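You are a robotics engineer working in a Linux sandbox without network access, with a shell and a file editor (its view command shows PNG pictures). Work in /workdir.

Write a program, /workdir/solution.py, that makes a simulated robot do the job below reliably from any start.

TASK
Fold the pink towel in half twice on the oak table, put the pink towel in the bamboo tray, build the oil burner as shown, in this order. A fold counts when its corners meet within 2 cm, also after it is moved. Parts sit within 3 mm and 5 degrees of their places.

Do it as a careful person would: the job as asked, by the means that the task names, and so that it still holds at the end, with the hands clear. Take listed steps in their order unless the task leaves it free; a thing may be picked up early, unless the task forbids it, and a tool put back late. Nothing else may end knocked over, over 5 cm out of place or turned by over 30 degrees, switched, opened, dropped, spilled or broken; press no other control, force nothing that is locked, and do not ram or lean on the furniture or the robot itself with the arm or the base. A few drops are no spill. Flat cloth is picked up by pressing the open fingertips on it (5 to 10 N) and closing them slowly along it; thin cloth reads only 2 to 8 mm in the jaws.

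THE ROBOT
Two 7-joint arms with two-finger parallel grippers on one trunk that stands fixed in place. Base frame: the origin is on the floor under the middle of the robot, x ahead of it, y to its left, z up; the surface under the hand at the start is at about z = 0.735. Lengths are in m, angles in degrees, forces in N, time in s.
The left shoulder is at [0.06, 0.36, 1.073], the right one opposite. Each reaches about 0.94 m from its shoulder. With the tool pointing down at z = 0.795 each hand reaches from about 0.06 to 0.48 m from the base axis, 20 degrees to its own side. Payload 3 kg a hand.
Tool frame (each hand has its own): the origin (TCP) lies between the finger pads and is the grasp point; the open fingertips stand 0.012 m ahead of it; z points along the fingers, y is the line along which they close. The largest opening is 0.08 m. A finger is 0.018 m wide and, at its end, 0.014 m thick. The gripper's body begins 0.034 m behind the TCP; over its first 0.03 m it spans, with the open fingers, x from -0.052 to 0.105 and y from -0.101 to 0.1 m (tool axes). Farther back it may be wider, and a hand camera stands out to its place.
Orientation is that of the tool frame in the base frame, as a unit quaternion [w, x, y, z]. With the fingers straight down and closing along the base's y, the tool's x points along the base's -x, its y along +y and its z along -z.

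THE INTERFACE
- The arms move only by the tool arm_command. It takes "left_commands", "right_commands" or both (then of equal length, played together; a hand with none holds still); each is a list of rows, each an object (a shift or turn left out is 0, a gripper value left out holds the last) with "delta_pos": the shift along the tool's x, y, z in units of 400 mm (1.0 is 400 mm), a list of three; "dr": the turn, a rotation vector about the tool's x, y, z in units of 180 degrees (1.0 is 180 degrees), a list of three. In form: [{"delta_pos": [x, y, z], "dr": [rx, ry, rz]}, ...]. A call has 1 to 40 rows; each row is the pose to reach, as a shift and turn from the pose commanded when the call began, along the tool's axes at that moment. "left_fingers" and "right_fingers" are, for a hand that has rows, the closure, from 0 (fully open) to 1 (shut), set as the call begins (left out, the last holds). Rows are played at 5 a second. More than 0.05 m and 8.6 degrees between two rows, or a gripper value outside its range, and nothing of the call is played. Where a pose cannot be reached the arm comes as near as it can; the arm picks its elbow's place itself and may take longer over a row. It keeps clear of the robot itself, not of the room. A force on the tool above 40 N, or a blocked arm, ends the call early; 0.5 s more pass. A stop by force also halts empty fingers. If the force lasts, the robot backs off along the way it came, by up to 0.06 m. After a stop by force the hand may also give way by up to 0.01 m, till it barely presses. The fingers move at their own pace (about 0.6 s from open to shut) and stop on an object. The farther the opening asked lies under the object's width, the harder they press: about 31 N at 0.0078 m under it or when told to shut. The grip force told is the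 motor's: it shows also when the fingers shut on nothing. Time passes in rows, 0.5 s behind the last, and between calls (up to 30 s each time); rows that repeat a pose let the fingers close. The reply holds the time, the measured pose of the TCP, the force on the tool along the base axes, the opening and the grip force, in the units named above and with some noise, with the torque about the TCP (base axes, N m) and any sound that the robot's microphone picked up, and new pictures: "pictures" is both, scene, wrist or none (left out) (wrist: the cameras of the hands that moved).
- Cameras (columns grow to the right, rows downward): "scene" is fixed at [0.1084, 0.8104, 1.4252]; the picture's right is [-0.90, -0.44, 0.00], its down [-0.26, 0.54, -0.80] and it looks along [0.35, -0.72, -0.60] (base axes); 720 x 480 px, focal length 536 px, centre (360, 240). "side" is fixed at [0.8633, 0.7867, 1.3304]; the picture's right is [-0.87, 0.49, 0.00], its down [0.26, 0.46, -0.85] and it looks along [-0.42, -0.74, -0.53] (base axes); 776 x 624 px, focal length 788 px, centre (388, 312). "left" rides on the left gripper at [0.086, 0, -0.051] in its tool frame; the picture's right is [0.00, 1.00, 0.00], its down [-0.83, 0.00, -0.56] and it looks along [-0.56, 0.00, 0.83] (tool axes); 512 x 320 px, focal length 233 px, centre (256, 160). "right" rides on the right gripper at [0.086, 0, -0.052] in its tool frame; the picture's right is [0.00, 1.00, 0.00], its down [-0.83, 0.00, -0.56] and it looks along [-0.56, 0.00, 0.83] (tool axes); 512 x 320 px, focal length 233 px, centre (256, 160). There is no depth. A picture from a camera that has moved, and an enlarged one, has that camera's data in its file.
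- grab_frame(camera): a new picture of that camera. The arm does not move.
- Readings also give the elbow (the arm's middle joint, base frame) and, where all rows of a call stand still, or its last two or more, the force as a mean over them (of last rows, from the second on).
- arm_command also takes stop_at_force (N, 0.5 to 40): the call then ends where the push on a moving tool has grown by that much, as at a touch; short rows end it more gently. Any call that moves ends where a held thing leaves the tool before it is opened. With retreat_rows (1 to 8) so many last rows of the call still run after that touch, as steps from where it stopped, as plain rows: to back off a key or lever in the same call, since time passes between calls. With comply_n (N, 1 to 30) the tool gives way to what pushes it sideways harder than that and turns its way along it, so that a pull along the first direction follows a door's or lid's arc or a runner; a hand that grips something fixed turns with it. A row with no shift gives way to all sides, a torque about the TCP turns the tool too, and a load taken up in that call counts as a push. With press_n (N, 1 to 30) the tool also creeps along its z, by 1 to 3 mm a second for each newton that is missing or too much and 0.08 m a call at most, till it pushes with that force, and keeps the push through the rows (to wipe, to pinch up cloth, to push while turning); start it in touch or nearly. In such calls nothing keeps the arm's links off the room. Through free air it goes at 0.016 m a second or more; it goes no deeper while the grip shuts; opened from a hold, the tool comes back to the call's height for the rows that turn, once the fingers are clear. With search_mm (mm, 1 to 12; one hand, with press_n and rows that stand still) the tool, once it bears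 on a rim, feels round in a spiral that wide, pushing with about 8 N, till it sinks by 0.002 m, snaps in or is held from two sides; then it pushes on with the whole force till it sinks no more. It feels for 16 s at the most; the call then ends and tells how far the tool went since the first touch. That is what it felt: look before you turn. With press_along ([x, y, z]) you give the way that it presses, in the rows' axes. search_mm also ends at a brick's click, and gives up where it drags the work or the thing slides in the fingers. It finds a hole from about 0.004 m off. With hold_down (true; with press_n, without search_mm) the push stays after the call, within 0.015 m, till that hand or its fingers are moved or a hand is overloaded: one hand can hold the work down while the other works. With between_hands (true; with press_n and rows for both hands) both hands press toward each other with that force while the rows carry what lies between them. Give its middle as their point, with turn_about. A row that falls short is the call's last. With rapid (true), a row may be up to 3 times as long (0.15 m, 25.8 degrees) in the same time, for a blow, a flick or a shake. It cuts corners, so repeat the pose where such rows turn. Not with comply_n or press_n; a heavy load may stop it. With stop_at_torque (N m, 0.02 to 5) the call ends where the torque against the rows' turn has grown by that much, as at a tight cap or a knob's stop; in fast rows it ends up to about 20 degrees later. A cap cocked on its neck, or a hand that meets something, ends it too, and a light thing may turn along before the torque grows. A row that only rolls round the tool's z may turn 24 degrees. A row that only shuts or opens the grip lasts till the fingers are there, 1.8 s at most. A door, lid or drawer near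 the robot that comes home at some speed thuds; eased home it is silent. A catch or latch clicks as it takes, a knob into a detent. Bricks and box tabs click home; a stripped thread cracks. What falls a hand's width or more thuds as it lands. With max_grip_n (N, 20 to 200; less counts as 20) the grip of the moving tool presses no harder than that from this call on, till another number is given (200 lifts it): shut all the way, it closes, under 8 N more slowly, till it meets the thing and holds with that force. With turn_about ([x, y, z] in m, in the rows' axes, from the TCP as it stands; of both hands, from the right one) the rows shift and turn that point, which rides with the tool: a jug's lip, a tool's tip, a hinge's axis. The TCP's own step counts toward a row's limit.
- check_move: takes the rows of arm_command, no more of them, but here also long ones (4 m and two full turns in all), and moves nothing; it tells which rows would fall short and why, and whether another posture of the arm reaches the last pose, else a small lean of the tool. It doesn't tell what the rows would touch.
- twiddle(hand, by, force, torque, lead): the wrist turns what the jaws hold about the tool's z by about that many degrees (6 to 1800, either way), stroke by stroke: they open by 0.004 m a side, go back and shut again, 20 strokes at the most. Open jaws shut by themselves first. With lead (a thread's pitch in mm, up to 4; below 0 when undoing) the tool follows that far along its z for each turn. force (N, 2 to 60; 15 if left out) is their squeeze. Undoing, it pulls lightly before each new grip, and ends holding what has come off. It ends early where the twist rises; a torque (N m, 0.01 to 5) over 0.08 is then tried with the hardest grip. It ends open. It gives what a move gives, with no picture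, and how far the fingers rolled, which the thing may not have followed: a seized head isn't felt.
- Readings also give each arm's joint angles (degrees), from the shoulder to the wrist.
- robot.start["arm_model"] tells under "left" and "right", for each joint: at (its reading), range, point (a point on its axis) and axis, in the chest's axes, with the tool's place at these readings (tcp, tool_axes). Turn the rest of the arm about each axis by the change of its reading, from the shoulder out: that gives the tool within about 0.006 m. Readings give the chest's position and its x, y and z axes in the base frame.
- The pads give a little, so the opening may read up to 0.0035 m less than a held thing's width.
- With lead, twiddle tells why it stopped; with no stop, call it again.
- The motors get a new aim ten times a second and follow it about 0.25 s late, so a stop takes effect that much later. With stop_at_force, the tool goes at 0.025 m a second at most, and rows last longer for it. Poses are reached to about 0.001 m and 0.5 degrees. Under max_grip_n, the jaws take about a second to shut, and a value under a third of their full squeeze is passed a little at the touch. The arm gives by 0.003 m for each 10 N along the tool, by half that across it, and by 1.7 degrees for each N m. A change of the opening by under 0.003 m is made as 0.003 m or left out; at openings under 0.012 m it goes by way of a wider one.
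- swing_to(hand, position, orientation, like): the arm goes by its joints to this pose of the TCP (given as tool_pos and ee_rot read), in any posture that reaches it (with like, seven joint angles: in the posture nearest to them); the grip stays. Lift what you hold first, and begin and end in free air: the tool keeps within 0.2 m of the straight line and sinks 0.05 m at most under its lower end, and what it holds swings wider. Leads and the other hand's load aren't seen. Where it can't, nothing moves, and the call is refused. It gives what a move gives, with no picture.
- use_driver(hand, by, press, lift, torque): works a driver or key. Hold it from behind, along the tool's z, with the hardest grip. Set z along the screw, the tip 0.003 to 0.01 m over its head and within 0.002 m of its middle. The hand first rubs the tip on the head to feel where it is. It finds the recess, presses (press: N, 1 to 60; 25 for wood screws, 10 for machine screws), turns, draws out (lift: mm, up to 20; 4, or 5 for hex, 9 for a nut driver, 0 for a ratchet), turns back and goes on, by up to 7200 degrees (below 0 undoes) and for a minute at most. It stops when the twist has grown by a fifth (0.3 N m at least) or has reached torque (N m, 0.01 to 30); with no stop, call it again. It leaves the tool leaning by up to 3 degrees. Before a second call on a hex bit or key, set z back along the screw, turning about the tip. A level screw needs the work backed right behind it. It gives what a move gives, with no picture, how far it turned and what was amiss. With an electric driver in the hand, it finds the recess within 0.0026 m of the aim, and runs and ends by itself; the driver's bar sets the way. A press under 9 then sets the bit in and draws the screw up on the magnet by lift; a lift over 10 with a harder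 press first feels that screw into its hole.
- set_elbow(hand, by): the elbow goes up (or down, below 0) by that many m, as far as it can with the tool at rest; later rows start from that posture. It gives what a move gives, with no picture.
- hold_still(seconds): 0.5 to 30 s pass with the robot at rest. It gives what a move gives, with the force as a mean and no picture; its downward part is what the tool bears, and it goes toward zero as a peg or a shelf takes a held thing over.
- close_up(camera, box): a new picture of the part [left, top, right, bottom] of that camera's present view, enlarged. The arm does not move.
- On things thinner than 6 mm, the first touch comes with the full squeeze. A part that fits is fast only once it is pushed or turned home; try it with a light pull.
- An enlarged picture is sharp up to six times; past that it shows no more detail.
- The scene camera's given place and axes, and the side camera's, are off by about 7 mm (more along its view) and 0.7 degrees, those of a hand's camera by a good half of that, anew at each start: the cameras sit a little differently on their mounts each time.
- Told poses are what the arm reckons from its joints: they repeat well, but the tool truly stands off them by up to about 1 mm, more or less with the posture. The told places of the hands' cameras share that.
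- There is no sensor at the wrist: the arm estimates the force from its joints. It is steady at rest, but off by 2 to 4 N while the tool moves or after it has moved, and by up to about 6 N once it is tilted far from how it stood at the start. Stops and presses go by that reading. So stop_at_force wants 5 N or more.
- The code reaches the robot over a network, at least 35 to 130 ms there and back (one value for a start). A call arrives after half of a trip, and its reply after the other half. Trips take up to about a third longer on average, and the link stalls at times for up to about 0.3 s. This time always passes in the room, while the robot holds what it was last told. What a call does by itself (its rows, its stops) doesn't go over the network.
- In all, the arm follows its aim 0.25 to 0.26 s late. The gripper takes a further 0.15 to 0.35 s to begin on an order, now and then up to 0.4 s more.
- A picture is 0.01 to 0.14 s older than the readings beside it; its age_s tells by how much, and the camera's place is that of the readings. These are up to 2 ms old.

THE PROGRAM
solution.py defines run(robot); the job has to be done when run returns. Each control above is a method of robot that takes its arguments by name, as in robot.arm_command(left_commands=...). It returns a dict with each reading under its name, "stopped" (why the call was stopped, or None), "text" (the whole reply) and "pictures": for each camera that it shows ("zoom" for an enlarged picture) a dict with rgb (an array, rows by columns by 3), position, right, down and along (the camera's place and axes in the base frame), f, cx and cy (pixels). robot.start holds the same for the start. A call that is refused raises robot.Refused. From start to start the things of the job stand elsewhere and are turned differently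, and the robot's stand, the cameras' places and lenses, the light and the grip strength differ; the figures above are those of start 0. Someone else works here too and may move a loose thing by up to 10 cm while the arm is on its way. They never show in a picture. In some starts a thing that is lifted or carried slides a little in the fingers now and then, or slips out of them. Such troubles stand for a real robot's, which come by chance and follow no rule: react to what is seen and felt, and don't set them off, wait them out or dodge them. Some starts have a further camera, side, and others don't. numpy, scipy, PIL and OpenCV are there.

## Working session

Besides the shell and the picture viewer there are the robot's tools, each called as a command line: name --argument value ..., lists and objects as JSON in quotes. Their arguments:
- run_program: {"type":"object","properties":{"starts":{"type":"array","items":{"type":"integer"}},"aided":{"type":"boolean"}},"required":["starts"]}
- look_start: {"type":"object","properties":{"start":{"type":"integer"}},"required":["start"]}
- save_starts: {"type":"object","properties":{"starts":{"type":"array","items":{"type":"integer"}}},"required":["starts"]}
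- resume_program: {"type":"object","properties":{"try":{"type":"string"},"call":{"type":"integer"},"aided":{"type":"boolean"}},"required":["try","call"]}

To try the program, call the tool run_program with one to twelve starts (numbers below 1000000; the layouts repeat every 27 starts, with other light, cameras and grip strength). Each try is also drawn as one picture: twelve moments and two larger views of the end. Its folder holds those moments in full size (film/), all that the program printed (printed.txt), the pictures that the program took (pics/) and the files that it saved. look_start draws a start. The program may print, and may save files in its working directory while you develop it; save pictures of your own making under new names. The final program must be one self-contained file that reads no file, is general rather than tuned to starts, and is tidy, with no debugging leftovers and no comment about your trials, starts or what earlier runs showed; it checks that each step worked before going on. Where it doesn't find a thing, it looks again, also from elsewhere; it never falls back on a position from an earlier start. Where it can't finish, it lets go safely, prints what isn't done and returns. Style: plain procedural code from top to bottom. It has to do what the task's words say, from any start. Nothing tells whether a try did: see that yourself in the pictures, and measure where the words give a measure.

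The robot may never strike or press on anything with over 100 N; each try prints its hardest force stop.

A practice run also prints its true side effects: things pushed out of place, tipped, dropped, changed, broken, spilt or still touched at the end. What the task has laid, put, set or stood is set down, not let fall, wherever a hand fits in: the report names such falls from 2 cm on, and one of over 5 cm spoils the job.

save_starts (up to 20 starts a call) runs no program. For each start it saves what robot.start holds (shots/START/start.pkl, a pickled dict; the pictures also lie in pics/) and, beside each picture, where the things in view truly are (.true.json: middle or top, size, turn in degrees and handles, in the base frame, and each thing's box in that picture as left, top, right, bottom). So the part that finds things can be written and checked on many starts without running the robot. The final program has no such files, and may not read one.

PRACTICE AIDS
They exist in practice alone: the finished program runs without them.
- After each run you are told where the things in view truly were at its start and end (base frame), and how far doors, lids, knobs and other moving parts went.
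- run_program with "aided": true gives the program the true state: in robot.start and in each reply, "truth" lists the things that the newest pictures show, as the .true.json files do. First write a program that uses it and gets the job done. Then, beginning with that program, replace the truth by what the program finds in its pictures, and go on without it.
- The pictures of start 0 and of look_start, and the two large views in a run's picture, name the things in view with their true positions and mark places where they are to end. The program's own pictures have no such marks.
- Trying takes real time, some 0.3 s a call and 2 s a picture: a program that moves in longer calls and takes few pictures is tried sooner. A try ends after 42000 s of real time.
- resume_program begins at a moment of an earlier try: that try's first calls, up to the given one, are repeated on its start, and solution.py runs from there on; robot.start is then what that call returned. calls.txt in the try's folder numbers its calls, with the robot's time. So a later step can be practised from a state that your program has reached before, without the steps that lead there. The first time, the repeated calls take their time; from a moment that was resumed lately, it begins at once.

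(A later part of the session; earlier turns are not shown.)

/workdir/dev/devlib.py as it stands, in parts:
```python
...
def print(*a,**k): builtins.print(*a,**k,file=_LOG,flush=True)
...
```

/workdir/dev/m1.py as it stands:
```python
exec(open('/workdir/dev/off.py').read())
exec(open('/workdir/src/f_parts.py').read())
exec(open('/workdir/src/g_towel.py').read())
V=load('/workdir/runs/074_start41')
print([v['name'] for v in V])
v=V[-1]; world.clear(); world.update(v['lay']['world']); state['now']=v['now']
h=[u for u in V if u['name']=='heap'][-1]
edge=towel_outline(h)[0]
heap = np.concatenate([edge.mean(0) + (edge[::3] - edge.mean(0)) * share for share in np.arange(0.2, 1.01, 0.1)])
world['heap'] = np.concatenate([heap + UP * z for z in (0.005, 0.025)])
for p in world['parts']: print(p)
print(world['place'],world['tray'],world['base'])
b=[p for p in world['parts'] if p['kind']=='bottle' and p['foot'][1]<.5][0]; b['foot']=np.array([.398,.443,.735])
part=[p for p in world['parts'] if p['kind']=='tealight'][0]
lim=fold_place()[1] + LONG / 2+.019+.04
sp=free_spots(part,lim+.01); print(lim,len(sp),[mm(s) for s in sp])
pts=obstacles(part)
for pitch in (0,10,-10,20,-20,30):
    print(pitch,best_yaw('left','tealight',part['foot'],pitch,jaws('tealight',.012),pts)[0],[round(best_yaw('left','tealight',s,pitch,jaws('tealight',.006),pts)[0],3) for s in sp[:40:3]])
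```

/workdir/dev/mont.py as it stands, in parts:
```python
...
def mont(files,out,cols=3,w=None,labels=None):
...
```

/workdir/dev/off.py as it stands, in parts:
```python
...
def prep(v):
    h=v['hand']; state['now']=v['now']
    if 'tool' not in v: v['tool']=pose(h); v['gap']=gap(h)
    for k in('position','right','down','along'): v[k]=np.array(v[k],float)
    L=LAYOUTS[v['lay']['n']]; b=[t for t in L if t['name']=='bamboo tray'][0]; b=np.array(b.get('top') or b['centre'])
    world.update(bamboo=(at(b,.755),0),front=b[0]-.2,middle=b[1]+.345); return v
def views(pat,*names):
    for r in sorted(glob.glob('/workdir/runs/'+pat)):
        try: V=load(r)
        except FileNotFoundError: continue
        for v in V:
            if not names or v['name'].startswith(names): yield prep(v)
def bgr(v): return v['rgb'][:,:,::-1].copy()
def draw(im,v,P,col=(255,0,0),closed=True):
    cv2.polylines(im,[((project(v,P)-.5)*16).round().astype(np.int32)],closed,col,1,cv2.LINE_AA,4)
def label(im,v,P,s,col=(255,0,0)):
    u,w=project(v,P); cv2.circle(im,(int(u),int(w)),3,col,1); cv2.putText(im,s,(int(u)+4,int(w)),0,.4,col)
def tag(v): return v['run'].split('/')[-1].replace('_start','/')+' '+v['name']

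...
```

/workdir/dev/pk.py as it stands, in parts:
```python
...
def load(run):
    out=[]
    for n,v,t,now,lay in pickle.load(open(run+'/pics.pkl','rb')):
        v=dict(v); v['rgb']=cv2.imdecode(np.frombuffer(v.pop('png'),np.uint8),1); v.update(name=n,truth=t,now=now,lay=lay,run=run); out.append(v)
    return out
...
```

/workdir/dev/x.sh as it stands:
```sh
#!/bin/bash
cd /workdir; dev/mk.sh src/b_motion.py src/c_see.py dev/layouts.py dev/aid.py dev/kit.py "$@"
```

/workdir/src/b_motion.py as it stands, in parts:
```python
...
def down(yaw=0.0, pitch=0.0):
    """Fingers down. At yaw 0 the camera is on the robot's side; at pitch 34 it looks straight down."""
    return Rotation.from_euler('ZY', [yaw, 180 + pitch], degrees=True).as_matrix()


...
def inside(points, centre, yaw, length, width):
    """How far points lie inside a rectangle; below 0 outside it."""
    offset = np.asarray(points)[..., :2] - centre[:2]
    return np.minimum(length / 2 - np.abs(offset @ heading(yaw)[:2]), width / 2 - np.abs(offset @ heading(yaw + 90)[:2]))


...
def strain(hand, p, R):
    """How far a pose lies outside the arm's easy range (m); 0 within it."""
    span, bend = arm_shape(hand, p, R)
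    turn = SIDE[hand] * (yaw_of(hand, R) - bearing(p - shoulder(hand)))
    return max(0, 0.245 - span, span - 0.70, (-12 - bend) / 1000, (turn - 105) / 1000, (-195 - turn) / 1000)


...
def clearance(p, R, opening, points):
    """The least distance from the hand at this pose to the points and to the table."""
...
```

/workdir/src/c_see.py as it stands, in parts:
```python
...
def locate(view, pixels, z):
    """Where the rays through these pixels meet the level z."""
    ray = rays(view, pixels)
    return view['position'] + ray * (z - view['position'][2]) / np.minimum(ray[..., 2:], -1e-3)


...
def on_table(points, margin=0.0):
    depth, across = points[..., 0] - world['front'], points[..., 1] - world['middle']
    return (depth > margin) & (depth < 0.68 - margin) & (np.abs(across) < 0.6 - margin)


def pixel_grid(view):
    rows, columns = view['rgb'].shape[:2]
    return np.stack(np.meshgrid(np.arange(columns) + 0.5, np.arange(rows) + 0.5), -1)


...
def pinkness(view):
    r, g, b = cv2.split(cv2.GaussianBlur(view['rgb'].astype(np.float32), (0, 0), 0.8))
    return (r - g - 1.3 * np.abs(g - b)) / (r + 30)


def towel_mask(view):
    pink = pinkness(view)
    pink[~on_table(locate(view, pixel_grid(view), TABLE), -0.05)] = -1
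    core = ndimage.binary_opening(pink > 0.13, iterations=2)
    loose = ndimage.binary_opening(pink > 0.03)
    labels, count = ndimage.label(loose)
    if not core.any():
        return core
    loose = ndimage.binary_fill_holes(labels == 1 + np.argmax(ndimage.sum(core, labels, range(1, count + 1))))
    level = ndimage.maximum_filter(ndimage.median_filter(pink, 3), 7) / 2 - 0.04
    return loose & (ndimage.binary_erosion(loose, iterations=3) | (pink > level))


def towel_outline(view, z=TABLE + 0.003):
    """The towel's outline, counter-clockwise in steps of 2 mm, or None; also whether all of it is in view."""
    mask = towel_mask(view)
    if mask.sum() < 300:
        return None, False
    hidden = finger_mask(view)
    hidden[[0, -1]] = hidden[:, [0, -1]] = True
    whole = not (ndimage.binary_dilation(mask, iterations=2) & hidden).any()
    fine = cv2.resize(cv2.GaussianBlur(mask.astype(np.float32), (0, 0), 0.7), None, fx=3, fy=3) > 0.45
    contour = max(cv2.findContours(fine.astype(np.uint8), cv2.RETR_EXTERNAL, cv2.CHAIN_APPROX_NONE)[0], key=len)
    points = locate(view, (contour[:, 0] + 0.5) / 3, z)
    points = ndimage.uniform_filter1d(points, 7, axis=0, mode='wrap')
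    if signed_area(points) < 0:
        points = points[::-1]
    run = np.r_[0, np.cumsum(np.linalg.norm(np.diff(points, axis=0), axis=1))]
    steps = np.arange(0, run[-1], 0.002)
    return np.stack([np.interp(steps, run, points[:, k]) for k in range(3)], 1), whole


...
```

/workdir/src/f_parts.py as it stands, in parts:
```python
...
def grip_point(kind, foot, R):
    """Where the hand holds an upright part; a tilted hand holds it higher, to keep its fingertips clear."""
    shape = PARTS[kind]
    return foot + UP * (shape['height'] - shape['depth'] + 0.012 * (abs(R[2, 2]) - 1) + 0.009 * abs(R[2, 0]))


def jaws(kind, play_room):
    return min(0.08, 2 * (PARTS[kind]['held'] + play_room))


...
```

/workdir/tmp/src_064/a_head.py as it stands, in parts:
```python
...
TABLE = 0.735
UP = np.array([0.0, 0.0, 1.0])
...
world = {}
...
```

```bash
cd /workdir && cat >> dev/m1.py <<'E'
print('heap',edge.min(0),edge.max(0))
for yaw in range(-220,101,20):
    R=down(yaw,0); p=grip_point('tealight',part['foot'],R)
    print(yaw,[round(strain('left',p+UP*z,R),3) for z in(0,.06,.12)],[round(clearance(p+UP*z,R,jaws('tealight',.012),pts),3) for z in (0,.03,.06)], round(clearance(p,R,jaws('tealight',.012),world['heap']),3))
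im=bgr(h); draw(im,h,edge); cv2.imwrite('tmp/a.png',cv2.resize(im,None,fx=2,fy=2))
E
python3 dev/m1.py | tail -19
```

```text
30 -1 [np.float64(0.012), np.float64(0.02), -1, np.float64(0.021), np.float64(0.021), np.float64(0.021), np.float64(0.016), np.float64(0.021), np.float64(0.02), np.float64(0.021), np.float64(0.02), np.float64(0.021), np.float64(0.021), np.float64(0.021)]
heap [ 0.39822507 -0.0418388   0.738     ] [0.7359209  0.41179455 0.738     ]
-220 [np.float64(0.014), np.float64(0.014), np.float64(0.014)] [np.float64(0.0), np.float64(0.012), np.float64(0.042)] 0.0
-200 [0, 0, 0] [np.float64(0.0), np.float64(0.012), np.float64(0.042)] 0.0
-180 [0, 0, 0] [np.float64(0.0), np.float64(0.012), np.float64(0.042)] 0.0
-160 [0, 0, 0] [np.float64(0.0), np.float64(0.012), np.float64(0.042)] 0.0
-140 [0, 0, 0] [np.float64(0.0), np.float64(0.012), np.float64(0.042)] 0.0
-120 [0, 0, 0] [np.float64(0.0), np.float64(0.012), np.float64(0.042)] 0.0
-100 [0, 0, 0] [np.float64(0.0), np.float64(0.012), np.float64(0.042)] 0.0
-80 [0, 0, 0] [np.float64(0.0), np.float64(0.012), np.float64(0.042)] 0.0
-60 [0, 0, 0] [np.float64(0.0), np.float64(0.012), np.float64(0.042)] 0.0
-40 [0, 0, 0] [np.float64(0.0), np.float64(0.012), np.float64(0.042)] 0.0
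-20 [0, 0, 0] [np.float64(0.0), np.float64(0.012), np.float64(0.042)] 0.0
0 [0, 0, 0] [np.float64(0.0), np.float64(0.012), np.float64(0.042)] 0.0
20 [0, 0, 0] [np.float64(0.0), np.float64(0.012), np.float64(0.042)] 0.0
40 [0, 0, 0] [np.float64(0.0), np.float64(0.012), np.float64(0.042)] 0.0
60 [0, 0, 0] [np.float64(0.0), np.float64(0.012), np.float64(0.042)] 0.0
80 [0, 0, 0] [np.float64(0.0), np.float64(0.012), np.float64(0.042)] 0.0
100 [np.float64(0.006), np.float64(0.006), np.float64(0.006)] [np.float64(0.0), np.float64(0.012), np.float64(0.042)] 0.0
```

View /workdir/tmp/a.png

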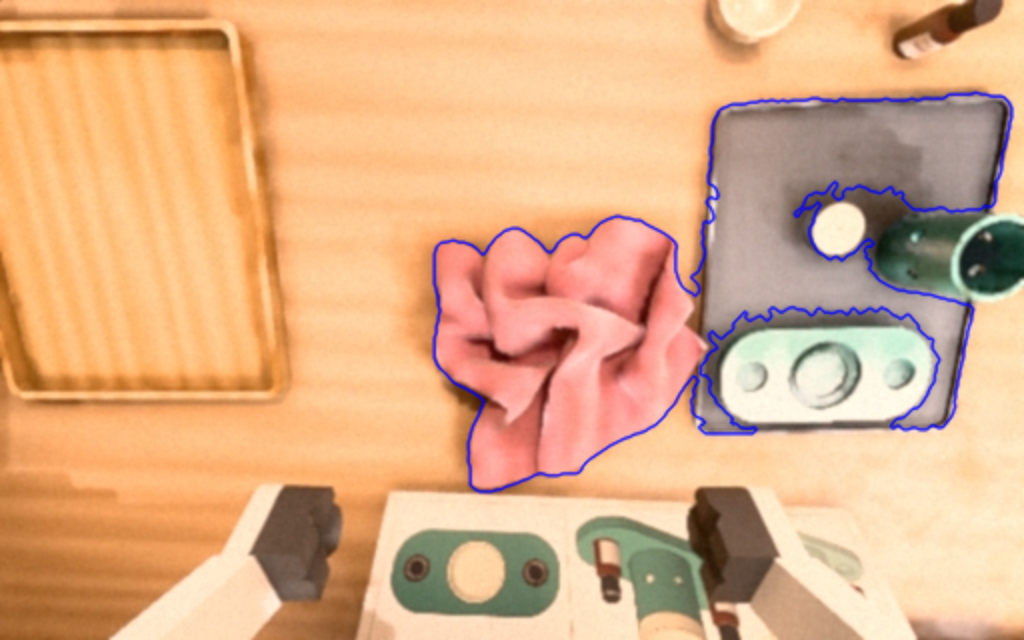

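```bash
cd /workdir && cat dev/pk.py dev/mont.py && cat > dev/m2.py <<'E'
exec(open('/workdir/dev/off.py').read())
seen=set()
for r in sorted(glob.glob('/workdir/runs/0[4-7]*'))[::-1]:
    s=r.split('start')[-1]
    if s in seen: continue
    try: V=load(r)
    except Exception as e: continue
    H=[v for v in V if v['name'] in('heap','parts')]
    if not H: continue
    seen.add(s)
    for v in (H[-1],H[0]):
        W=V[-1]['lay'].get('world')
        if not W or 'tray' not in W: continue
        prep(v)
        pink=pinkness(v); g=locate(v,pixel_grid(v),TABLE+.004); ok=on_table(g)
        core=ndimage.binary_opening((pink>.13)&ok,iterations=2)
        tr=(inside(g,*W['tray'],.27,.22)>.01)&~ndimage.binary_dilation(core,iterations=5)
        tb=ok&~tr&~core
        if core.sum()>100 and tr.sum()>100: print(r[14:],v['hand'][0],'core',np.percentile(pink[ndimage.binary_fill_holes(core)],[2,10,50,90]).round(2),'tray',np.percentile(pink[tr],[50,90,98]).round(3),'rgb',np.median(v['rgb'][core],0),np.median(v['rgb'][tr],0),np.median(v['rgb'][tb],0))
E
python3 dev/m2.py
```

```text
import pickle,glob,cv2,numpy as np,sys
sys.path.insert(0,'/workdir/dev')
from mont import mont
def load(run):
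    out=[]
    for n,v,t,now,lay in pickle.load(open(run+'/pics.pkl','rb')):
        v=dict(v); v['rgb']=cv2.imdecode(np.frombuffer(v.pop('png'),np.uint8),1); v.update(name=n,truth=t,now=now,lay=lay,run=run); out.append(v)
    return out
if __name__=='__main__':
    # pk.py glob cols width names(comma) [from to]
    V=[v for r in sorted(glob.glob('/workdir/runs/'+sys.argv[1])) for v in load(r) if any(v['name'].startswith(k) for k in sys.argv[4].split(','))]
    if len(sys.argv)>5: V=V[int(sys.argv[5]):int(sys.argv[6])]
    mont([v['rgb'][:,:,::-1].copy() for v in V],'/workdir/tmp/a.png',int(sys.argv[2]),int(sys.argv[3]),labels=[v['run'].split('start')[1]+' '+v['name'] for v in V]); print(len(V))
import sys,cv2,numpy as np
def mont(files,out,cols=3,w=None,labels=None):
    ims=[cv2.imread(f) if isinstance(f,str) else f for f in files]
    w=w or ims[0].shape[1]
    h=int(ims[0].shape[0]*w/ims[0].shape[1])
    o=[]
    for i,im in enumerate(ims):
        s=min(w/im.shape[1],h/im.shape[0])
        r=cv2.resize(im,(int(im.shape[1]*s+.001),int(im.shape[0]*s+.001)),interpolation=cv2.INTER_AREA if s<1 else cv2.INTER_CUBIC)
        c=np.zeros((h,w,3),np.uint8); c[:r.shape[0],:r.shape[1]]=r[:h,:w]
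        lab=labels[i] if labels else (files[i][-28:] if isinstance(files[i],str) else str(i))
        cv2.putText(c,str(lab),(3,14),0,.45,(0,0,0),3);cv2.putText(c,str(lab),(3,14),0,.45,(0,255,255),1)
        o.append(c)
    while len(o)%cols:o.append(np.zeros_like(o[0]))
    cv2.imwrite(out,np.vstack([np.hstack(o[i:i+cols]) for i in range(0,len(o),cols)]))
if __name__=='__main__':
    mont(sys.argv[4:],sys.argv[1],int(sys.argv[2]),int(sys.argv[3]) or None)
074_start64 l core [0.15 0.23 0.28 0.32] tray [-0.02   0.01   0.023] rgb [227. 147. 153.] [118. 121. 122.] [250. 207. 156.]
074_start64 l core [0.18 0.22 0.24 0.28] tray [-0.023  0.01   0.022] rgb [230. 158. 164.] [104. 106. 107.] [231. 192. 147.]
074_start52 r core [0.15 0.19 0.25 0.3 ] tray [-0.093 -0.031 -0.014] rgb [194. 131. 135.] [ 93.  97. 100.] [199. 168. 130.]
074_start52 l core [0.18 0.22 0.27 0.31] tray [-0.047 -0.004  0.015] rgb [247. 167. 171.] [112. 116. 117.] [240. 199. 154.]
074_start45 r core [0.18 0.25 0.32 0.37] tray [-0.056 -0.028 -0.022] rgb [228. 142. 138.] [133. 139. 132.] [231. 181. 124.]
074_start45 l core [0.19 0.25 0.29 0.32] tray [-0.051 -0.023 -0.009] rgb [223. 146. 146.] [111. 121. 117.] [219. 180. 128.]
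074_start41 r core [0.15 0.2  0.29 0.39] tray [0.036 0.058 0.066] rgb [253. 153. 141.] [174. 155. 148.] [254. 194. 135.]
074_start41 l core [0.18 0.21 0.29 0.34] tray [-0.04   0.014  0.028] rgb [240. 155. 159.] [120. 122. 125.] [236. 197. 161.]
074_start40 r core [0.18 0.24 0.31 0.37] tray [0.003 0.011 0.015] rgb [233. 144. 140.] [164. 154. 146.] [231. 180. 135.]
074_start40 l core [0.17 0.23 0.26 0.32] tray [-0.011  0.002  0.011] rgb [239. 163. 159.] [148. 144. 135.] [238. 192. 148.]
074_start39 r core [0.18 0.24 0.29 0.33] tray [0.002 0.019 0.042] rgb [244. 159. 161.] [140. 140. 140.] [250. 200. 151.]
074_start39 l core [0.17 0.22 0.27 0.32] tray [0.013 0.041 0.058] rgb [254. 173. 176.] [141. 140. 140.] [254. 212. 164.]
074_start36 r core [0.15 0.19 0.27 0.33] tray [-0.068 -0.033  0.024] rgb [246. 162. 168.] [140. 148. 152.] [249. 204. 150.]
074_start36 l core [0.18 0.22 0.25 0.28] tray [-0.059 -0.01   0.01 ] rgb [214. 145. 151.] [117. 124. 126.] [203. 166. 124.]
074_start33 r core [0.18 0.26 0.32 0.37] tray [0.016 0.033 0.047] rgb [218. 135. 134.] [133. 128. 125.] [219. 168. 119.]
074_start33 l core [0.18 0.25 0.29 0.32] tray [0.013 0.026 0.036] rgb [210. 139. 140.] [129. 127. 126.] [209. 165. 124.]
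074_start32 r core [0.15 0.19 0.26 0.31] tray [-0.068 -0.048 -0.01 ] rgb [229. 154. 159.] [153. 159. 164.] [230. 190. 143.]
074_start32 l core [0.17 0.25 0.29 0.33] tray [0.009 0.02  0.025] rgb [219. 144. 145.] [130. 128. 128.] [214. 171. 129.]
074_start31 r core [0.16 0.21 0.28 0.33] tray [-0.051  0.     0.008] rgb [211. 136. 137.] [135. 136. 139.] [214. 174. 131.]
074_start31 l core [0.16 0.21 0.25 0.31] tray [-0.067 -0.015 -0.009] rgb [254. 178. 178.] [152. 160. 158.] [254. 215. 170.]
074_start30 l core [0.18 0.23 0.27 0.33] tray [-0.043 -0.023 -0.008] rgb [251. 170. 172.] [132. 134. 138.] [252. 208. 160.]
074_start30 l core [0.18 0.24 0.27 0.3 ] tray [-0.053 -0.021 -0.008] rgb [248. 168. 171.] [120. 126. 127.] [248. 206. 160.]
074_start29 l core [0.16 0.22 0.26 0.29] tray [-0.112 -0.031 -0.   ] rgb [181.  108.5 121. ] [127. 136. 145.] [240. 197. 153.]
074_start29 l core [0.14 0.16 0.21 0.26] tray [-0.119 -0.08  -0.015] rgb [253. 173. 188.] [146. 160. 170.] [245. 208. 169.]
064_start42 r core [0.18 0.24 0.3  0.35] tray [-0.018 -0.002  0.006] rgb [235. 152. 149.] [158. 155. 151.] [239. 190. 138.]
064_start42 l core [0.16 0.22 0.25 0.3 ] tray [-0.03  -0.01  -0.002] rgb [241. 160. 155.] [125. 125. 119.] [236. 192. 141.]
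064_start38 r core [0.17 0.23 0.3  0.36] tray [0.01  0.023 0.031] rgb [253. 161. 164.] [165. 162. 164.] [254. 201. 148.]
064_start38 l core [0.17 0.27 0.31 0.34] tray [0.004 0.019 0.027] rgb [223. 143. 142.] [135. 136. 134.] [224. 180. 136.]
064_start37 r core [0.16 0.21 0.27 0.32] tray [-0.113 -0.067 -0.056] rgb [241. 162. 164.] [105. 114. 118.] [244. 202. 148.]
064_start37 l core [0.12 0.14 0.17 0.22] tray [-0.206 -0.16  -0.104] rgb [213. 155. 168.] [ 90. 102. 112.] [210. 189. 151.]
064_start35 r core [0.14 0.17 0.23 0.29] tray [-0.13  -0.087 -0.013] rgb [229. 153. 164.] [115. 125. 133.] [228. 189. 141.]
064_start35 l core [0.19 0.23 0.26 0.3 ] tray [-0.028 -0.007 -0.002] rgb [254. 175. 178.] [118. 126. 124.] [254. 208. 151.]
064_start28 l core [0.16 0.21 0.28 0.35] tray [-0.012  0.002  0.008] rgb [253. 166. 161.] [162. 153. 144.] [254. 208. 151.]
064_start28 l core [0.16 0.23 0.28 0.34] tray [-0.015  0.003  0.016] rgb [248. 162. 157.] [145. 137. 129.] [254. 203. 153.]
064_start26 r core [0.17 0.22 0.3  0.37] tray [-0.009  0.008  0.017] rgb [236. 148. 145.] [172. 160. 151.] [235. 181. 132.]
064_start26 l core [0.18 0.22 0.25 0.32] tray [-0.032 -0.013 -0.009] rgb [255. 181. 181.] [148. 146. 140.] [255. 221. 164.]
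064_start25 r core [0.14 0.18 0.23 0.28] tray [-0.136 -0.048  0.012] rgb [229. 150. 165.] [83. 88. 93.] [239. 196. 150.]
064_start25 l core [0.14 0.16 0.19 0.22] tray [-0.165 -0.038  0.021] rgb [242. 169. 186.] [ 88.  96. 105.] [234. 201. 161.]
064_start23 r core [0.18 0.22 0.28 0.32] tray [-0.025  0.009  0.015] rgb [245. 161. 165.] [152. 156. 158.] [247. 199. 151.]
064_start23 l core [0.15 0.17 0.2  0.24] tray [-0.116 -0.079 -0.069] rgb [216. 156. 165.] [128. 143. 148.] [221. 191. 152.]
058_start6 l core [0.15 0.17 0.23 0.3 ] tray [-0.035 -0.015  0.021] rgb [254. 175. 185.] [159. 159. 163.] [248. 205. 163.]
058_start6 l core [0.15 0.16 0.21 0.29] tray [-0.039 -0.007  0.04 ] rgb [254. 183. 191.] [165. 166. 171.] [253. 214. 172.]
058_start5 l core [0.14 0.18 0.29 0.33] tray [0.021 0.032 0.038] rgb [182. 110. 104.] [166. 159. 157.] [243. 193. 146.]
058_start5 l core [0.18 0.24 0.29 0.34] tray [0.022 0.032 0.054] rgb [250. 164. 165.] [161. 155. 153.] [254. 209. 163.]
058_start4 l core [0.15 0.23 0.29 0.42] tray [0.022 0.042 0.049] rgb [236. 147. 140.] [104. 100.  95.] [254. 210. 160.]
058_start4 l core [0.15 0.18 0.23 0.3 ] tray [0.03  0.043 0.048] rgb [255. 185. 186.] [154.  153.  150.5] [254. 208. 156.]
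058_start3 l core [0.15 0.22 0.28 0.32] tray [-0.01   0.009  0.018] rgb [242. 158. 158.] [124. 122. 123.] [241. 198. 152.]
058_start3 l core [0.18 0.25 0.28 0.32] tray [-0.019 -0.001  0.007] rgb [249. 167. 168.] [122. 125. 125.] [241. 199. 154.]
058_start2 l core [0.16 0.26 0.32 0.34] tray [0.    0.02  0.028] rgb [236. 148. 150.] [115. 121. 120.] [238. 189. 139.]
058_start2 l core [0.19 0.24 0.29 0.32] tray [0.002 0.02  0.026] rgb [249. 161. 165.] [143. 151. 149.] [217. 177. 134.]
058_start13 l core [0.14 0.2  0.36 0.37] tray [0.058 0.069 0.076] rgb [176.  97.  94.] [116. 107. 107.] [212. 163. 122.]
058_start13 l core [0.16 0.26 0.32 0.37] tray [0.052 0.064 0.071] rgb [236. 148. 147.] [138. 129. 128.] [230. 178. 136.]
057_start7 r core [0.16 0.21 0.29 0.35] tray [-0.037 -0.006  0.003] rgb [251. 165. 165.] [134. 137. 139.] [253. 208. 154.]
057_start7 l core [0.16 0.2  0.26 0.3 ] tray [-0.093 -0.052 -0.024] rgb [236. 163. 166.] [118. 126. 130.] [243. 203. 157.]
057_start20 l core [0.16 0.22 0.27 0.32] tray [-0.048 -0.022 -0.015] rgb [224. 148. 142.] [122. 115. 105.] [230. 183. 135.]
057_start20 l core [0.17 0.21 0.26 0.31] tray [-0.038 -0.02  -0.013] rgb [241. 161. 155.] [152. 146. 134.] [253. 203. 153.]
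057_start14 r core [0.17 0.23 0.3  0.36] tray [-0.02   0.004  0.011] rgb [252. 162. 160.] [126. 126. 122.] [254. 201. 140.]
057_start14 l core [0.2  0.28 0.33 0.37] tray [-0.015  0.023  0.038] rgb [248. 152. 149.] [106. 102.  97.] [251. 194. 145.]
057_start12 l core [0.16 0.21 0.26 0.3 ] tray [-0.061 -0.033 -0.024] rgb [198. 138. 138.] [106. 111. 107.] [207. 177. 137.]
057_start12 l core [0.16 0.21 0.25 0.29] tray [-0.063 -0.04  -0.031] rgb [199. 140. 140.] [113. 121. 117.] [208. 178. 138.]
055_start9 r core [0.14 0.17 0.25 0.36] tray [-0.04  -0.019  0.   ] rgb [254. 175. 171.] [170. 170. 164.] [255. 221. 158.]
055_start9 l core [0.16 0.21 0.26 0.32] tray [-0.059 -0.037 -0.027] rgb [254. 174. 171.] [139. 142. 133.] [251. 207. 154.]
055_start1 r core [0.17 0.22 0.29 0.34] tray [-0.051 -0.033 -0.002] rgb [249. 165. 162.] [126.  122.  111.5] [250. 200. 144.]
055_start1 l core [0.18 0.23 0.28 0.33] tray [-0.033 -0.014 -0.003] rgb [254. 165. 158.] [115. 108.  96.] [254. 200. 143.]
054_start0 r core [0.18 0.25 0.3  0.35] tray [-0.013  0.001  0.01 ] rgb [223. 142. 144.] [147. 150. 151.] [226. 187. 142.]
054_start0 l core [0.16 0.25 0.31 0.34] tray [0.021 0.033 0.038] rgb [245. 155. 156.] [142. 139. 138.] [246. 193. 145.]
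```

```bash
cd /workdir && cp -r src tmp/src_074 && python3 - <<'E'
s=open('src/c_see.py').read()
s=s.replace("""    loose = ndimage.binary_opening(pink > 0.03)
    labels, count = ndimage.label(loose)
    if not core.any():
        return core
""","""    if not core.any():
        return core
    labels, count = ndimage.label(ndimage.binary_opening(pink > 0.3 * np.median(pink[core])))
""")
open('src/c_see.py','w').write(s)
E
cat > dev/m3.py <<'E'
exec(open('/workdir/dev/off.py').read())
new=towel_mask
import re
src=open('/workdir/tmp/src_074/c_see.py').read(); exec(src[src.index('def towel_mask'):src.index('def towel_outline')]); old=towel_mask
R=[]
for pat in ('074*','058*'):
  for v in views(pat,'heap','spread','strip','packet','half','hover','top','corner','tip'):
    a,b=old(v),new(v); d=(a^b); d=ndimage.binary_opening(d).sum(); 
    if d>15: R.append((d,v,a,b))
print(len(R),[(d,tag(v)) for d,v,a,b in sorted(R,key=lambda r:-r[0])])
R=sorted(R,key=lambda r:-r[0]); R=R[::max(1,len(R)//16)][:16]; ims=[]
for d,v,a,b in R:
    im=bgr(v)
    for m,c in((a,(255,0,0)),(b,(0,255,0))): cv2.drawContours(im,cv2.findContours(m.astype(np.uint8),0,1)[0],-1,c,1)
    ims.append(im)
mont(ims,'tmp/a.png',4,420,[tag(r[1]) for r in R])
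E
python3 dev/m3.py | cut -c1-2500 | sed 's/np.int64//g'
```

```text
337 [((33456), '058/5 hover'), ((32353), '058/5 hover'), ((32326), '058/5 hover'), ((23661), '074/39 hover'), ((22470), '058/5 hover'), ((21704), '058/5 hover'), ((20146), '058/5 hover'), ((18763), '058/5 hover'), ((18436), '058/5 hover'), ((16962), '058/5 hover'), ((13484), '074/41 heap'), ((13383), '058/5 tips'), ((9521), '058/5 half'), ((9156), '058/5 half'), ((6191), '074/39 hover'), ((5882), '074/39 half'), ((4982), '074/33 half'), ((4829), '074/33 half'), ((4307), '074/33 hover'), ((3845), '058/13 hover'), ((3456), '058/13 half'), ((3328), '058/13 top'), ((3001), '074/33 hover'), ((2924), '074/39 hover'), ((2826), '074/32 half'), ((2657), '058/13 hover'), ((2530), '058/13 hover'), ((2499), '058/13 hover'), ((2443), '074/32 half'), ((2419), '074/32 half'), ((2375), '074/33 hover'), ((2356), '058/5 hover'), ((2227), '058/4 hover'), ((2149), '058/4 half'), ((1984), '074/33 tip'), ((1936), '074/33 hover'), ((1799), '074/32 hover'), ((1682), '074/33 hover'), ((1660), '058/2 hover'), ((1638), '058/13 tips'), ((1635), '074/32 hover'), ((1612), '058/3 half'), ((1592), '074/31 hover'), ((1584), '074/32 hover'), ((1579), '058/5 hover'), ((1564), '074/33 tip'), ((1561), '074/40 hover'), ((1513), '074/39 hover'), ((1407), '074/40 hover'), ((1373), '058/6 hover'), ((1363), '074/31 hover'), ((1339), '058/2 hover'), ((1321), '074/32 hover'), ((1313), '074/30 corner'), ((1301), '058/6 hover'), ((1297), '074/36 half'), ((1268), '058/5 hover'), ((1262), '058/4 hover'), ((1202), '058/6 half'), ((1178), '074/29 hover'), ((1160), '058/3 hover'), ((1145), '074/33 strip'), ((1128), '058/2 half'), ((1120), '058/6 hover'), ((1112), '074/29 top'), ((1106), '074/30 top'), ((1093), '074/39 tip'), ((1092), '074/31 half'), ((1086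), '074/39 hover'), ((1070), '058/13 hover'), ((1058), '058/13 hover'), ((1057), '058/4 hover'), ((1055), '058/5 hover'), ((1046), '058/13 half'), ((1019), '074/31 h
```

View /workdir/tmp/a.png

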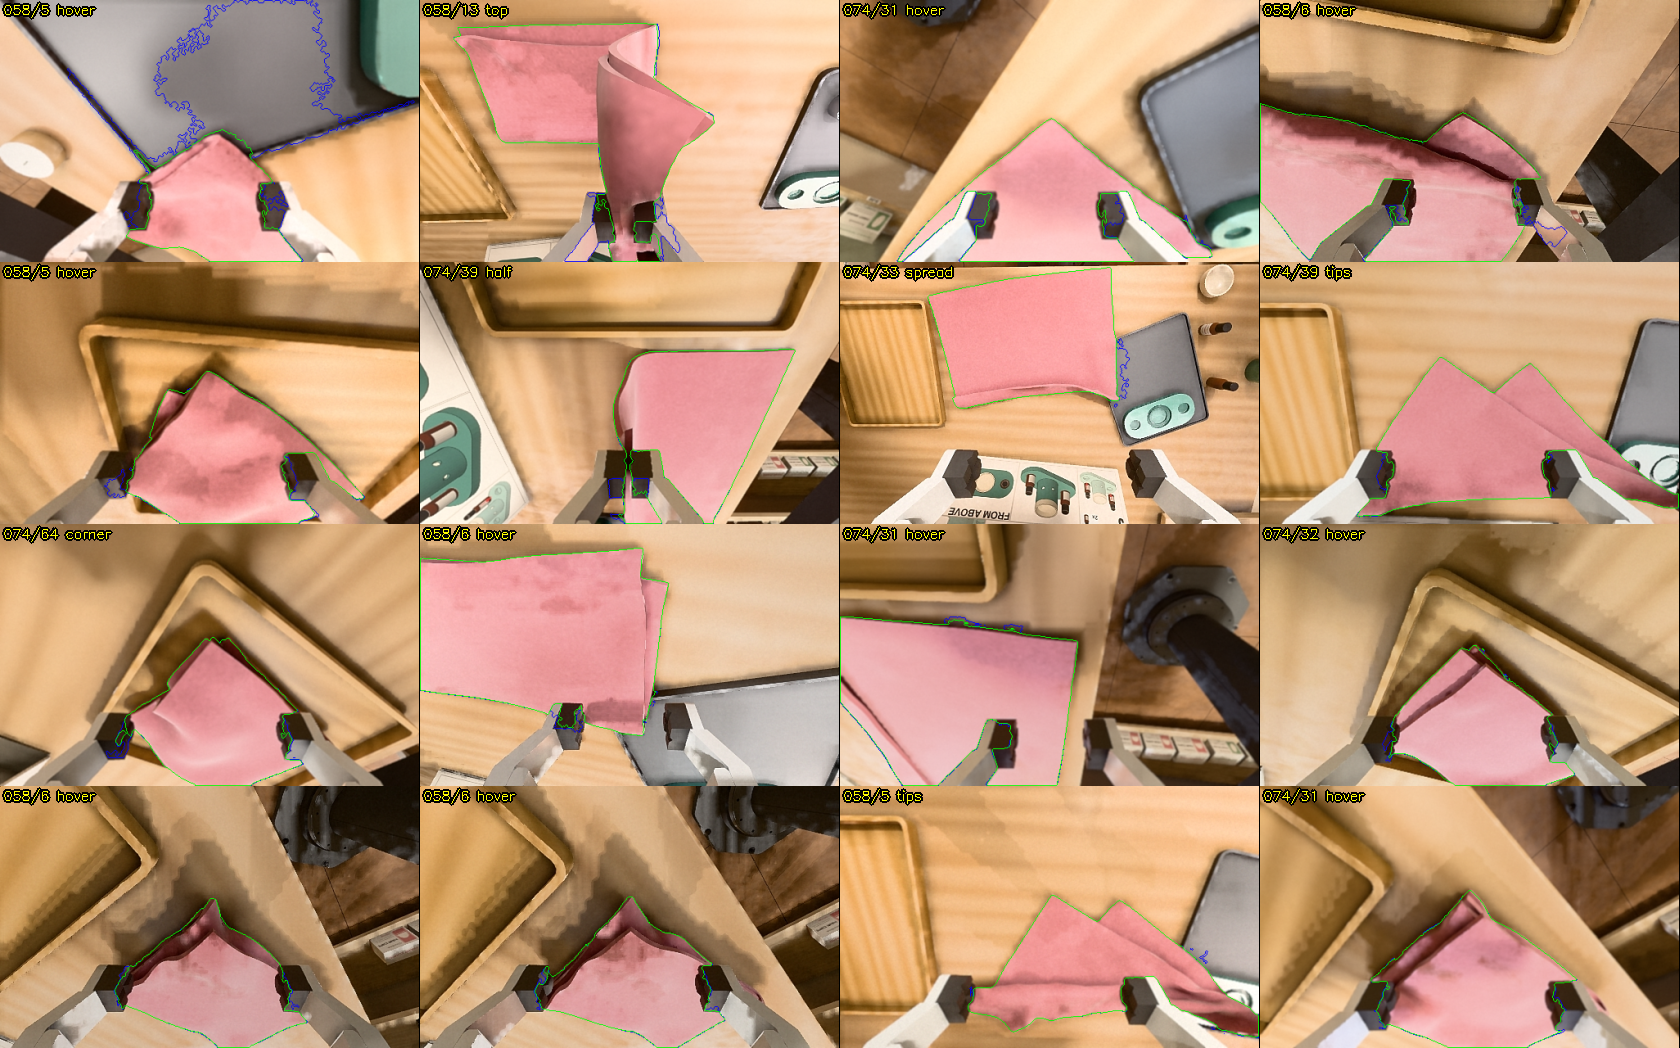

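```bash
cd /workdir && cat dev/tt.py; python3 dev/tt.py '074*' 1500
```

```text
# tt.py GLOB [maxchars] : very terse towel log
import sys,glob,re
for r in sorted(glob.glob('/workdir/runs/'+sys.argv[1])):
    o=[]
    for l in open(r+'/log.txt'):
        l=l.strip()
        if m:=re.search(r'@(\d+) t=\S+ spread: open (\S+)',l): o.append(f'\n@{m[1]} S{m[2][1:]}')
        if m:=re.search(r'hem \S+ \S+ \S+ len (\d+) q \S+ \S+ (\S\S)',l): o.append(m[2]+m[1])
        if m:=re.search(r'one (\w) \S+ dir \S+ (true (\d+))?',l): o.append(f'1{m[1]}({m[3]})')
        if m:=re.search(r'(bite|edge|gather) gap (\S+)',l):
            if not 3<float(m[2])<6.5: o.append(m[1][0]+m[2])
        if m:=re.search(r'@(\d+) taut (\d+)',l): o.append(f'T{m[2]}')
        if m:=re.search(r'tips (.*)',l): o.append('<'+m[1].replace('0.','.')+'>')
        if l.startswith('half') and 'None' in l: o.append('half?')
        if m:=re.search(r'@(\d+) (STRIP|PACKET|TRAY|BEFORE) (.*?)( \| at.*)?$',l): o.append(f"{'' if m[2]=='BEFORE' else chr(10)}@{m[1]} {m[2][:3]} {m[3]}")
        if m:=re.search(r'box (\S+) fill (\S+)',l): o.append(f'[{m[1]} {m[2][1:]}]')
        if m:=re.search(r'\[@(\d+) (.*)\]',l):
            k='slip' if 'left the tool' in l else 'MEET' if 'meet' in l else 'LIM' if 'reach' in l else 'F40' if 'force on' in l else 'STOP:'+m[2][:40]
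            o.append(f'!{k}@{m[1]}')
        if m:=re.search(r'MISS (\S+)',l): o.append('m'+m[1])
        if m:=re.search(r'spot D (\d+) room (\S+)',l): o.append(f'D{m[1]}/{m[2]}')
        if m:=re.search(r'(\w+) seat off (\S+) q (\S+)( true: tilt (\S+) foot (\S+) r (\d+))?',l): o.append(f'{m[1][:4]}:{m[2]}/{m[3][1:]}'+(f'({m[5]},{m[6][2:]},{m[7]})' if m[4] else ''))
        if m:=re.search(r'(pre|at) (\w+) q (\S+) err (\S+)',l): o.append(f'{m[1]}-{m[2][:4]}{m[3][1:]}/{m[4]}')
        if m:=re.search(r'est (\d+) true (\S+)',l): o.append(f'est{m[1]}')
        if m:=re.search(r'bamboo (\S+) (\S+) q (\S+)',l):
            if max(abs(int(x)) for x in m[1].split(','))>5 or float(m[3])<.4: o.append(f'bam{m[1]}/{m[3]}')
        if m:=re.search(r'unwind (\w)',l): o.append('U'+m[1])
        if l.startswith(('END','Not','Trace','NOTE')) or 'Error' in l: o.append('\n'+l)
    o=[x for k,x in enumerate(o) if k==0 or re.sub(r'@\d+','',x)!=re.sub(r'@\d+','',o[k-1])]
    print('==',r.split('/')[-1],' '.join(o)[:int(sys.argv[2]) if len(sys.argv)>2 else 1500])
== 074_start29 
@53 S.34 BB255 b12.7 T302 
@84 S.81 PB375 T355 
@121 S.89 PP403 e2.9 T361 @159 BEF L 24,-18,22 R 19,-4,38 m1.0 
@170 STR L -1,-13 R -2,-1 [415,153 .96] e6.8 D60/14 @185 BEF -1,-2,12 22,29,64 31,45,65 hand 66,33 
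@190 PAC spread 12 : -2,-1 8,-7 8,5 [210,157 .94] est14 !F40@199 b7.8 
@208 TRA spread 14 : 2,-6 0,-8 2,6 [209,160 .92] est15 teal:1.1/.88(0,747,1) chim:0.7/.63(0,747,0) dish:0.7/.66(0,808,0) !STOP:the left tool went since the first touch@274 bott:1.1/.65(0,747,60) bott:1.9/.71(0,747,60) 
END t 540.1 calls 294
== 074_start30 !slip@40 at-dish.47/2.2 
@64 S.34 BB254 T323 
@93 S.98 PP394 T361 @124 BEF L 25,-11,37 R 17,-10,27 
@134 STR L 0,-17 R 3,-5 [414,153 .96] D60/14 m1.7 
@148 STR L 3,-15 R 3,-3 [402,156 .94] e6.7 D60/14 @163 BEF 4,-2,17 10,19,46 18,36,49 hand 64,32 
@168 PAC spread 20 : 3,-3 11,-2 18,9 [205,156 .93] est29 
@172 S.26 1r(76) g7.0 1l(137) 1r(3) m1.0 1l(2) T480 <l:.05,.63 3,2> 1l(8) T481 <r:.15,.68 1,2> 1r(1) T354 
@287 S.81 PP401 e2.7 m1.0 T366 @318 BEF L 3,-11,37 R -3,-9,28 
@328 STR L -12,-10 R -31,4 [420,145 .93] e7.6 D60/14 m1.4 @344 BEF -25,-5,27 1,41,59 -9,47,65 hand 40,28 
@349 PAC spread 27 : -25,-5 -6,-20 -26,-8 [217,162 .87] est14 b10.1 
@366 TRA spread 46 : -29,3 -13,-13 -46,6 [210,162 .91] est42 
@370 S.25 1r(114) !slip@378 g9.3 m1.6 
NOTE cap 
END t 770.8 calls 385
== 074_start31 
@36 S.33 BB253 m1.1 T308 
@66 S.56 1l(158) m1.6 1r(1) 1l(1) T480 <r:.09,.68 1,1> 1r(4) T356 
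@141 S.99 BP402 e2.5 m1.0 T358 
@175 S.87 PP403 m1.1 T377 @207 BEF L 26,-10,38 R 18,-6,39 
@217 STR L 8,-10 R -1,-4 [410,155 .96] D50/11 m1.2 
@231 STR L 3,-11 R -1,-3 [409,156 .94] e7.3 D59/14 m1.2 @247 BEF -1,-3,14 17,9,49 8,20,46 hand 64,27 
@252 PAC spread 21 : -1,-3 13,-12 3,6 [211,159 .92] est21 !F40@261 b6.8 
@268 PAC spread 17 : 3,-4 10,-9 2,6 [203,159 .93] est17 b6.9 
@283 PAC spread 15 : 1,-1 5,-4 -2,9 [201,160 .92] est18 b9.7 
@301 TRA spread 28 : 2,-6 4,-13 -14,9 [211,162 .91] est33 
@305 S.26 1r(144) g7.0 m1.7 m1.3 m2.3 
@328 S.22 1r(87) g7.8 m1.1 m1.4 m1.2 m2.1 
@353 S.2 1r(54) g8.4 m1.5 1l(2) m1.1 1r(98) T330 
NOTE cap 
END t 784.4 calls 405
== 074_start32 
@36 S.32 BB256 b6.8 T334 
@65 S.96 PP402 e0.0 m1.2 e0.0 e2.9 T383 half? Ul 
@138 S.96 PB401 !slip@159 
@168 S.93 PP399 T367 @202 BEF L 25,-17,38 R 18,0,32 
@214 STR L 6,-7 R 3,4 [415,155 .95] D60/14 m1.0 
@229 STR L -0,-1 R 2,4 [410,155 .95] e6.6 D59/14 @244 BEF 2,5,15 19,11,48 12,26,38 hand 62,42 
@249 PAC spread 23 : 3,5 17,-3 7,18 [208,158 .94] est19 b7.3 !F40@261 
@264 PAC spread 21 : -1,7 9,-2 -1,16 [204,157 .95] est21 b7.3 
@279 PAC spread 16 : 1,1 7,-3 -1,11 [201,157 .94] est15 b8.6 
@297 TRA spread 18 : -4,-3 1,-11 1,7 [209,165 .92] est21 b11.7 
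@316 S.28 1r(137) g6.6 1l(24) 1r(2) T472 <l:.38,.23 4,2> 1l(2) b8.8 m1.0 T347 
@394 S.31 1r(118) g10.6 m1.5 
NOTE cap 
END t 755.7 calls 408
== 074_start33 
@47 S.33 BB257 T318 
@77 S.9 PB387 !slip@87 T362 
@110 S.89 PP398 e2.3 T357 @143 BEF L 23,-17,21 R 14,-5,38 
@154 STR L 1,-13 R -4,-2 [434,186 .76] 
@158 S.52 1r(91) m1.1 1l(40) Ur 1r(0) T480 <l:.78,.09 9,2> 1l(6) T351 
@236 S.8 PB400 e3.0 T361 
@267 S.89 PP400 e6.5 T368 @299 BEF L 5,-10,23 R 17,-10,24 Ul 
@315 STR L -13,1 R 4,-1 [441,185 .75] 
@317 S.47 1r(125) 1l(3) 1r(1) T480 <l:.75,.07 1,1> 1l(0) m1.1 T355 
NOTE cap 
END t 753.1 calls 388
== 074_start36 
@69 S.32 BB248 b7.9 b8.5 m1.0 T296 
@99 S.65 BP388 b7.6 T341 
@131 S.76 -P405 -B366 1l(155) m1.1 1r(3) 1l(38) !F40@174 T476 <r:.09,.49 1,1> 1r(2) T311 1l(4) T479 <l:.71,.05 2,3> 1l(1) T349 
@242 S.85 PP402 T368 @278 BEF L 7,-5,24 R 0,-4,32 Ul 
@293 STR L -8,-9 R -20,-0 [422,148 .91] e6.7 D61/14 @308 BEF -2,-1,19 2,12,48 43,51,50 hand 48,30 
@313 PAC spread 63 : -1,-1 -2,-6 51,29 [213,152 .90] est40 
@317 S.26 1r(36) g6.5 m1.1 1l(2) m1.1 T398 1r(3) T479 <l:.70,.04 2,2> 1l(0) T350 
NOTE cap 
END t 808.5 calls 392
== 074_start39 
@58 S.35 B-269 1l(3) 1r(4) T482 <l:.83,.06 1,1> 1l(2) T358 
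@110 S.88 PP401 !slip@119 e2.7 T361 @140 BEF L 22,-12,19 R 20,-5,25 
@150 STR L 7,-13 R 3,-1 [441,156 .90] 
@152 S.52 1l(157) m1.1 1r(43) b9.4 1l(5) 1r(3) T480 <r:.05,.64 2,3> 1r(1) T357 
@245 S.87 -P400 1l(129) m1.4 1r(54) b8.6 1l(3) b7.0 1r(10) b10.1 1l(3) T441 <r:.06,.05 2,79> 1r(5) T480 <l:.07,.74 0,1> 1l(4) T480 
NOTE cap 
END t 800.5 calls 389
== 074_start40 
@36 S.35 BB193 1l(1) 1r(2) T479 <l:.72,.07 2,2> 1l(1) T355 
@88 S.82 PP403 !slip@97 e2.9 m1.5 T367 @118 BEF L 25,-4,32 R 17,2,37 
@127 STR L 2,-6 R 0,5 [406,152 .97] e12.2 D60/14 @142 BEF 0,5,22 20,61,48 15,69,44 hand 63,43 
@147 PAC spread 21 : -2,6 17,-4 9,10 [207,162 .93] est16 !F40@156 b7.2 
@162 PAC spread 19 : -2,0 15,-9 5,5 [205,159 .94] est12 b7.6 
@180 TRA spread 19 : 2,-4 9,-9 5,10 [210,163 .92] est16 b10.1 
@197 TRA spread 20 : -10,-2 0,-10 -4,10 [211,160 .92] est20 
@201 S.26 1r(139) g7.6 m1.0 
@221 S.21 1r(19) g7.2 m1.1 m1.0 1l(1) m1.2 1r(31) b7.6 T480 <r:.87,.10 0,1> 1r(3) b6.8 T480 <l:.77,.06 1,1> 1l(1) m1.0 T349 
@319 S.79 PP392 e2.9 m1.0 T353 @350 BEF L 26,-8,38 R 15,-5,34 
@360 STR L 4,-11 R -2,0 [410,153 .96] e10.4 D59/14 m1.1 @376 BEF -2,-1,9 14,32,57 23,66,49 hand 63,38 bam20,4/0.61 
@381 PAC spread 21 : -2,0 13,-15 9,-8 [212,161 .94] est22 b8.3 
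@398 TRA spread 20 : -4,-1 8,-17 1,-5 [206,164 .94] est20 
NOTE cap 
END t 783.3 calls 401
== 074_start41 
END t 117.1 calls 50
== 074_start45 
@36 S.34 BB253 T303 
@65 S.79 PP375 !slip@87 e3.0 T360 @99 BEF L 27,-12,37 R 26,2,41 
@111 STR L 3,-18 R 8,-3 [422,151 .95] D59/14 @128 BEF 5,-4,14 11,11,43 29,49,51 hand 66,30 
@136 PAC spread 15 : 4,-2 10,-3 7,11 [206,157 .94] est22 b7.4 
@155 PAC spread 11 : -1,-6 1,-5 -0,5 [198,158 .95] est18 !F40@170 b8.9 
@177 TRA spread 19 : -2,-11 -1,-13 -2,6 [213,159 .92] est26 
@181 S.26 1r(152) g7.0 m1.3 m1.1 1l(108) m1.3 b12.9 1r(102) 
@230 S.21 1l(72) g12.6 m1.5 m1.1 
@264 S.2 1l(42) g9.2 m1.2 m1.8 m1.7 m3.3 1r(5) b7.8 1l(130) b13.7 1r(20) b10.7 1l(51) b7.8 T456 <r:.06,.86 1,71> 1r(73) b7.0 m1.1 T373 
@380 S.34 1l(132) g11.8 m1.4 
NOTE cap 
END t 772.1 calls 396
== 074_start52 
@40 S.31 --247 1l(67) 1r(2) b3.0 1l(2) T480 <r:.13,.76 2,88> 1r(91) T457 <l:.56,.05 36,2> 1l(36) T432 <r:.42,.72 2,68> 1r(2) T480 <l:.80,.07 5,1> 1l(6) T480 <r:.07,.76 2,54> 
@178 S.34 1l(81) g10.1 m1.5 1r(1) 1l(78) b7.5 T389 1r(1) T463 <r:.02,.80 76,2> 1r(2) T358 
@273 S.39 1l(20) g9.0 m1.0 1r(60) b6.6 1l(46) 1r(4) 1l(1) T446 <r:.04,.06 20,3> 1r(5) T480 <l:.52,.22 1,2> 1l(1) T356 
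NOTE cap 
END t 877.0 calls 401
== 074_start64 
@62 S.34 BB254 T306 
@94 S.89 PP395 T366 @126 BEF L 25,-6,25 R 16,-6,32 
@136 STR L 7,-13 R 5,-6 [412,153 .97] D60/14 m1.1 
@150 STR L 5,-5 R 5,-5 [410,156 .93] e7.9 D59/14 @165 BEF 5,-5,11 26,34,64 31,52,63 hand 68,34 
@170 PAC spread 21 : 5,-6 16,-13 9,-2 [211,160 .95] est22 b7.4 !F40@182 
@185 PAC spread 19 : 1,-3 15,-12 5,-2 [204,158 .96] est18 b7.3 
@200 PAC spread 7 : -3,5 0,-1 0,3 [199,159 .96] est11 b11.0 
@218 TRA spread 17 : 6,-10 8,-15 3,-14 [211,161 .90] est17 at-teal.74/2.7 teal:0.7/.90(0,747,1) chim:0.5/.62(0,747,0) dish:0.3/.80(0,808,1) bott:0.9/.56(0,747,60) bott:0.5/.68(0,747,60) 
END t 538.6 calls 303
```

```bash
cd /workdir && python3 dev/pk.py '074_start52' 5 340 spread,tip,half; grep -v shift runs/074_start52/log.txt | cut -c1-170 | head -70
```

```text
21
survey [0.79 0.62 0.8 ] layout 25 table 1,2 bamboo 1,1 leaflet 10,2
@19 parts [0.97 0.98 0.85 0.91 0.85 0.73 0.67]
@23 tealight l yaws -40,60 pitch -0 dz 0.4 @40 t=74.9 spread: open 0.31 201,69 83,-28 292,-112 261,115
  hem 1.69 279,-133 264,114 len 247 q 0.16 0.73 --
  @40 one l 197,136 dir -93 true 67
  @59 one r 106,-6 dir 71 true 2
  @73 one l 131,20 dir -122 true 2
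  @84 taut 480 gaps 5.1,2.6
  tips r:0.13,0.76 2,88
  @92 one r 132,-176 dir 15 true 91
  @102 taut 457 gaps 5.1,3.2
  tips l:0.56,0.05 36,2
  @110 one l 158,111 dir -35 true 36
  @120 taut 432 gaps 3.5,3.2
  tips r:0.42,0.72 2,68
  @136 one r 93,-118 dir 109 true 2
  @146 taut 480 gaps 3.5,4.2
  tips l:0.80,0.07 5,1
  @154 one l 172,217 dir -62 true 6
  @164 taut 480 gaps 5.1,4.2
  tips r:0.07,0.76 2,54
@178 t=386.8 spread: open 0.34 210,242 170,-97 207,-237 115,56
  @178 one l 195,62 dir 0 true 81
@188 gather gap 10.1 z 762
  @190 MISS 1.5 5,0,-4
  @198 one r 49,83 dir 75 true 1
  @214 one l 136,-12 dir -107 true 78
  @226 taut 389 gaps 7.0,5.1
  @234 one r 97,-35 dir 79 true 1
  @245 taut 463 gaps 6.9,4.5
  tips r:0.02,0.80 76,2
  @253 one r 123,-71 dir 5 true 2
  @263 taut 358 gaps 6.9,3.5
@273 t=598.1 spread: open 0.39 197,131 76,-93 203,-175 165,80
  @273 one l 185,85 dir 0 true 20
@283 gather gap 9.0 z 758
  @285 MISS 1.0 3,0,-3
  @293 one r 77,25 dir 79 true 60
  @311 one l 81,-52 dir -109 true 46
  @330 one r 99,111 dir 92 true 4
  @344 one l 58,-39 dir -59 true 1
  @356 taut 446 gaps 4.0,3.8
  tips r:0.04,0.06 20,3
  @364 one r 156,-212 dir 70 true 5
  @374 taut 480 gaps 4.0,5.4
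  tips l:0.52,0.22 1,2
  @382 one l 94,39 dir -3 true 1
  @392 taut 356 gaps 2.9,5.4
NOTE cap
END t 877.0 calls 401
```

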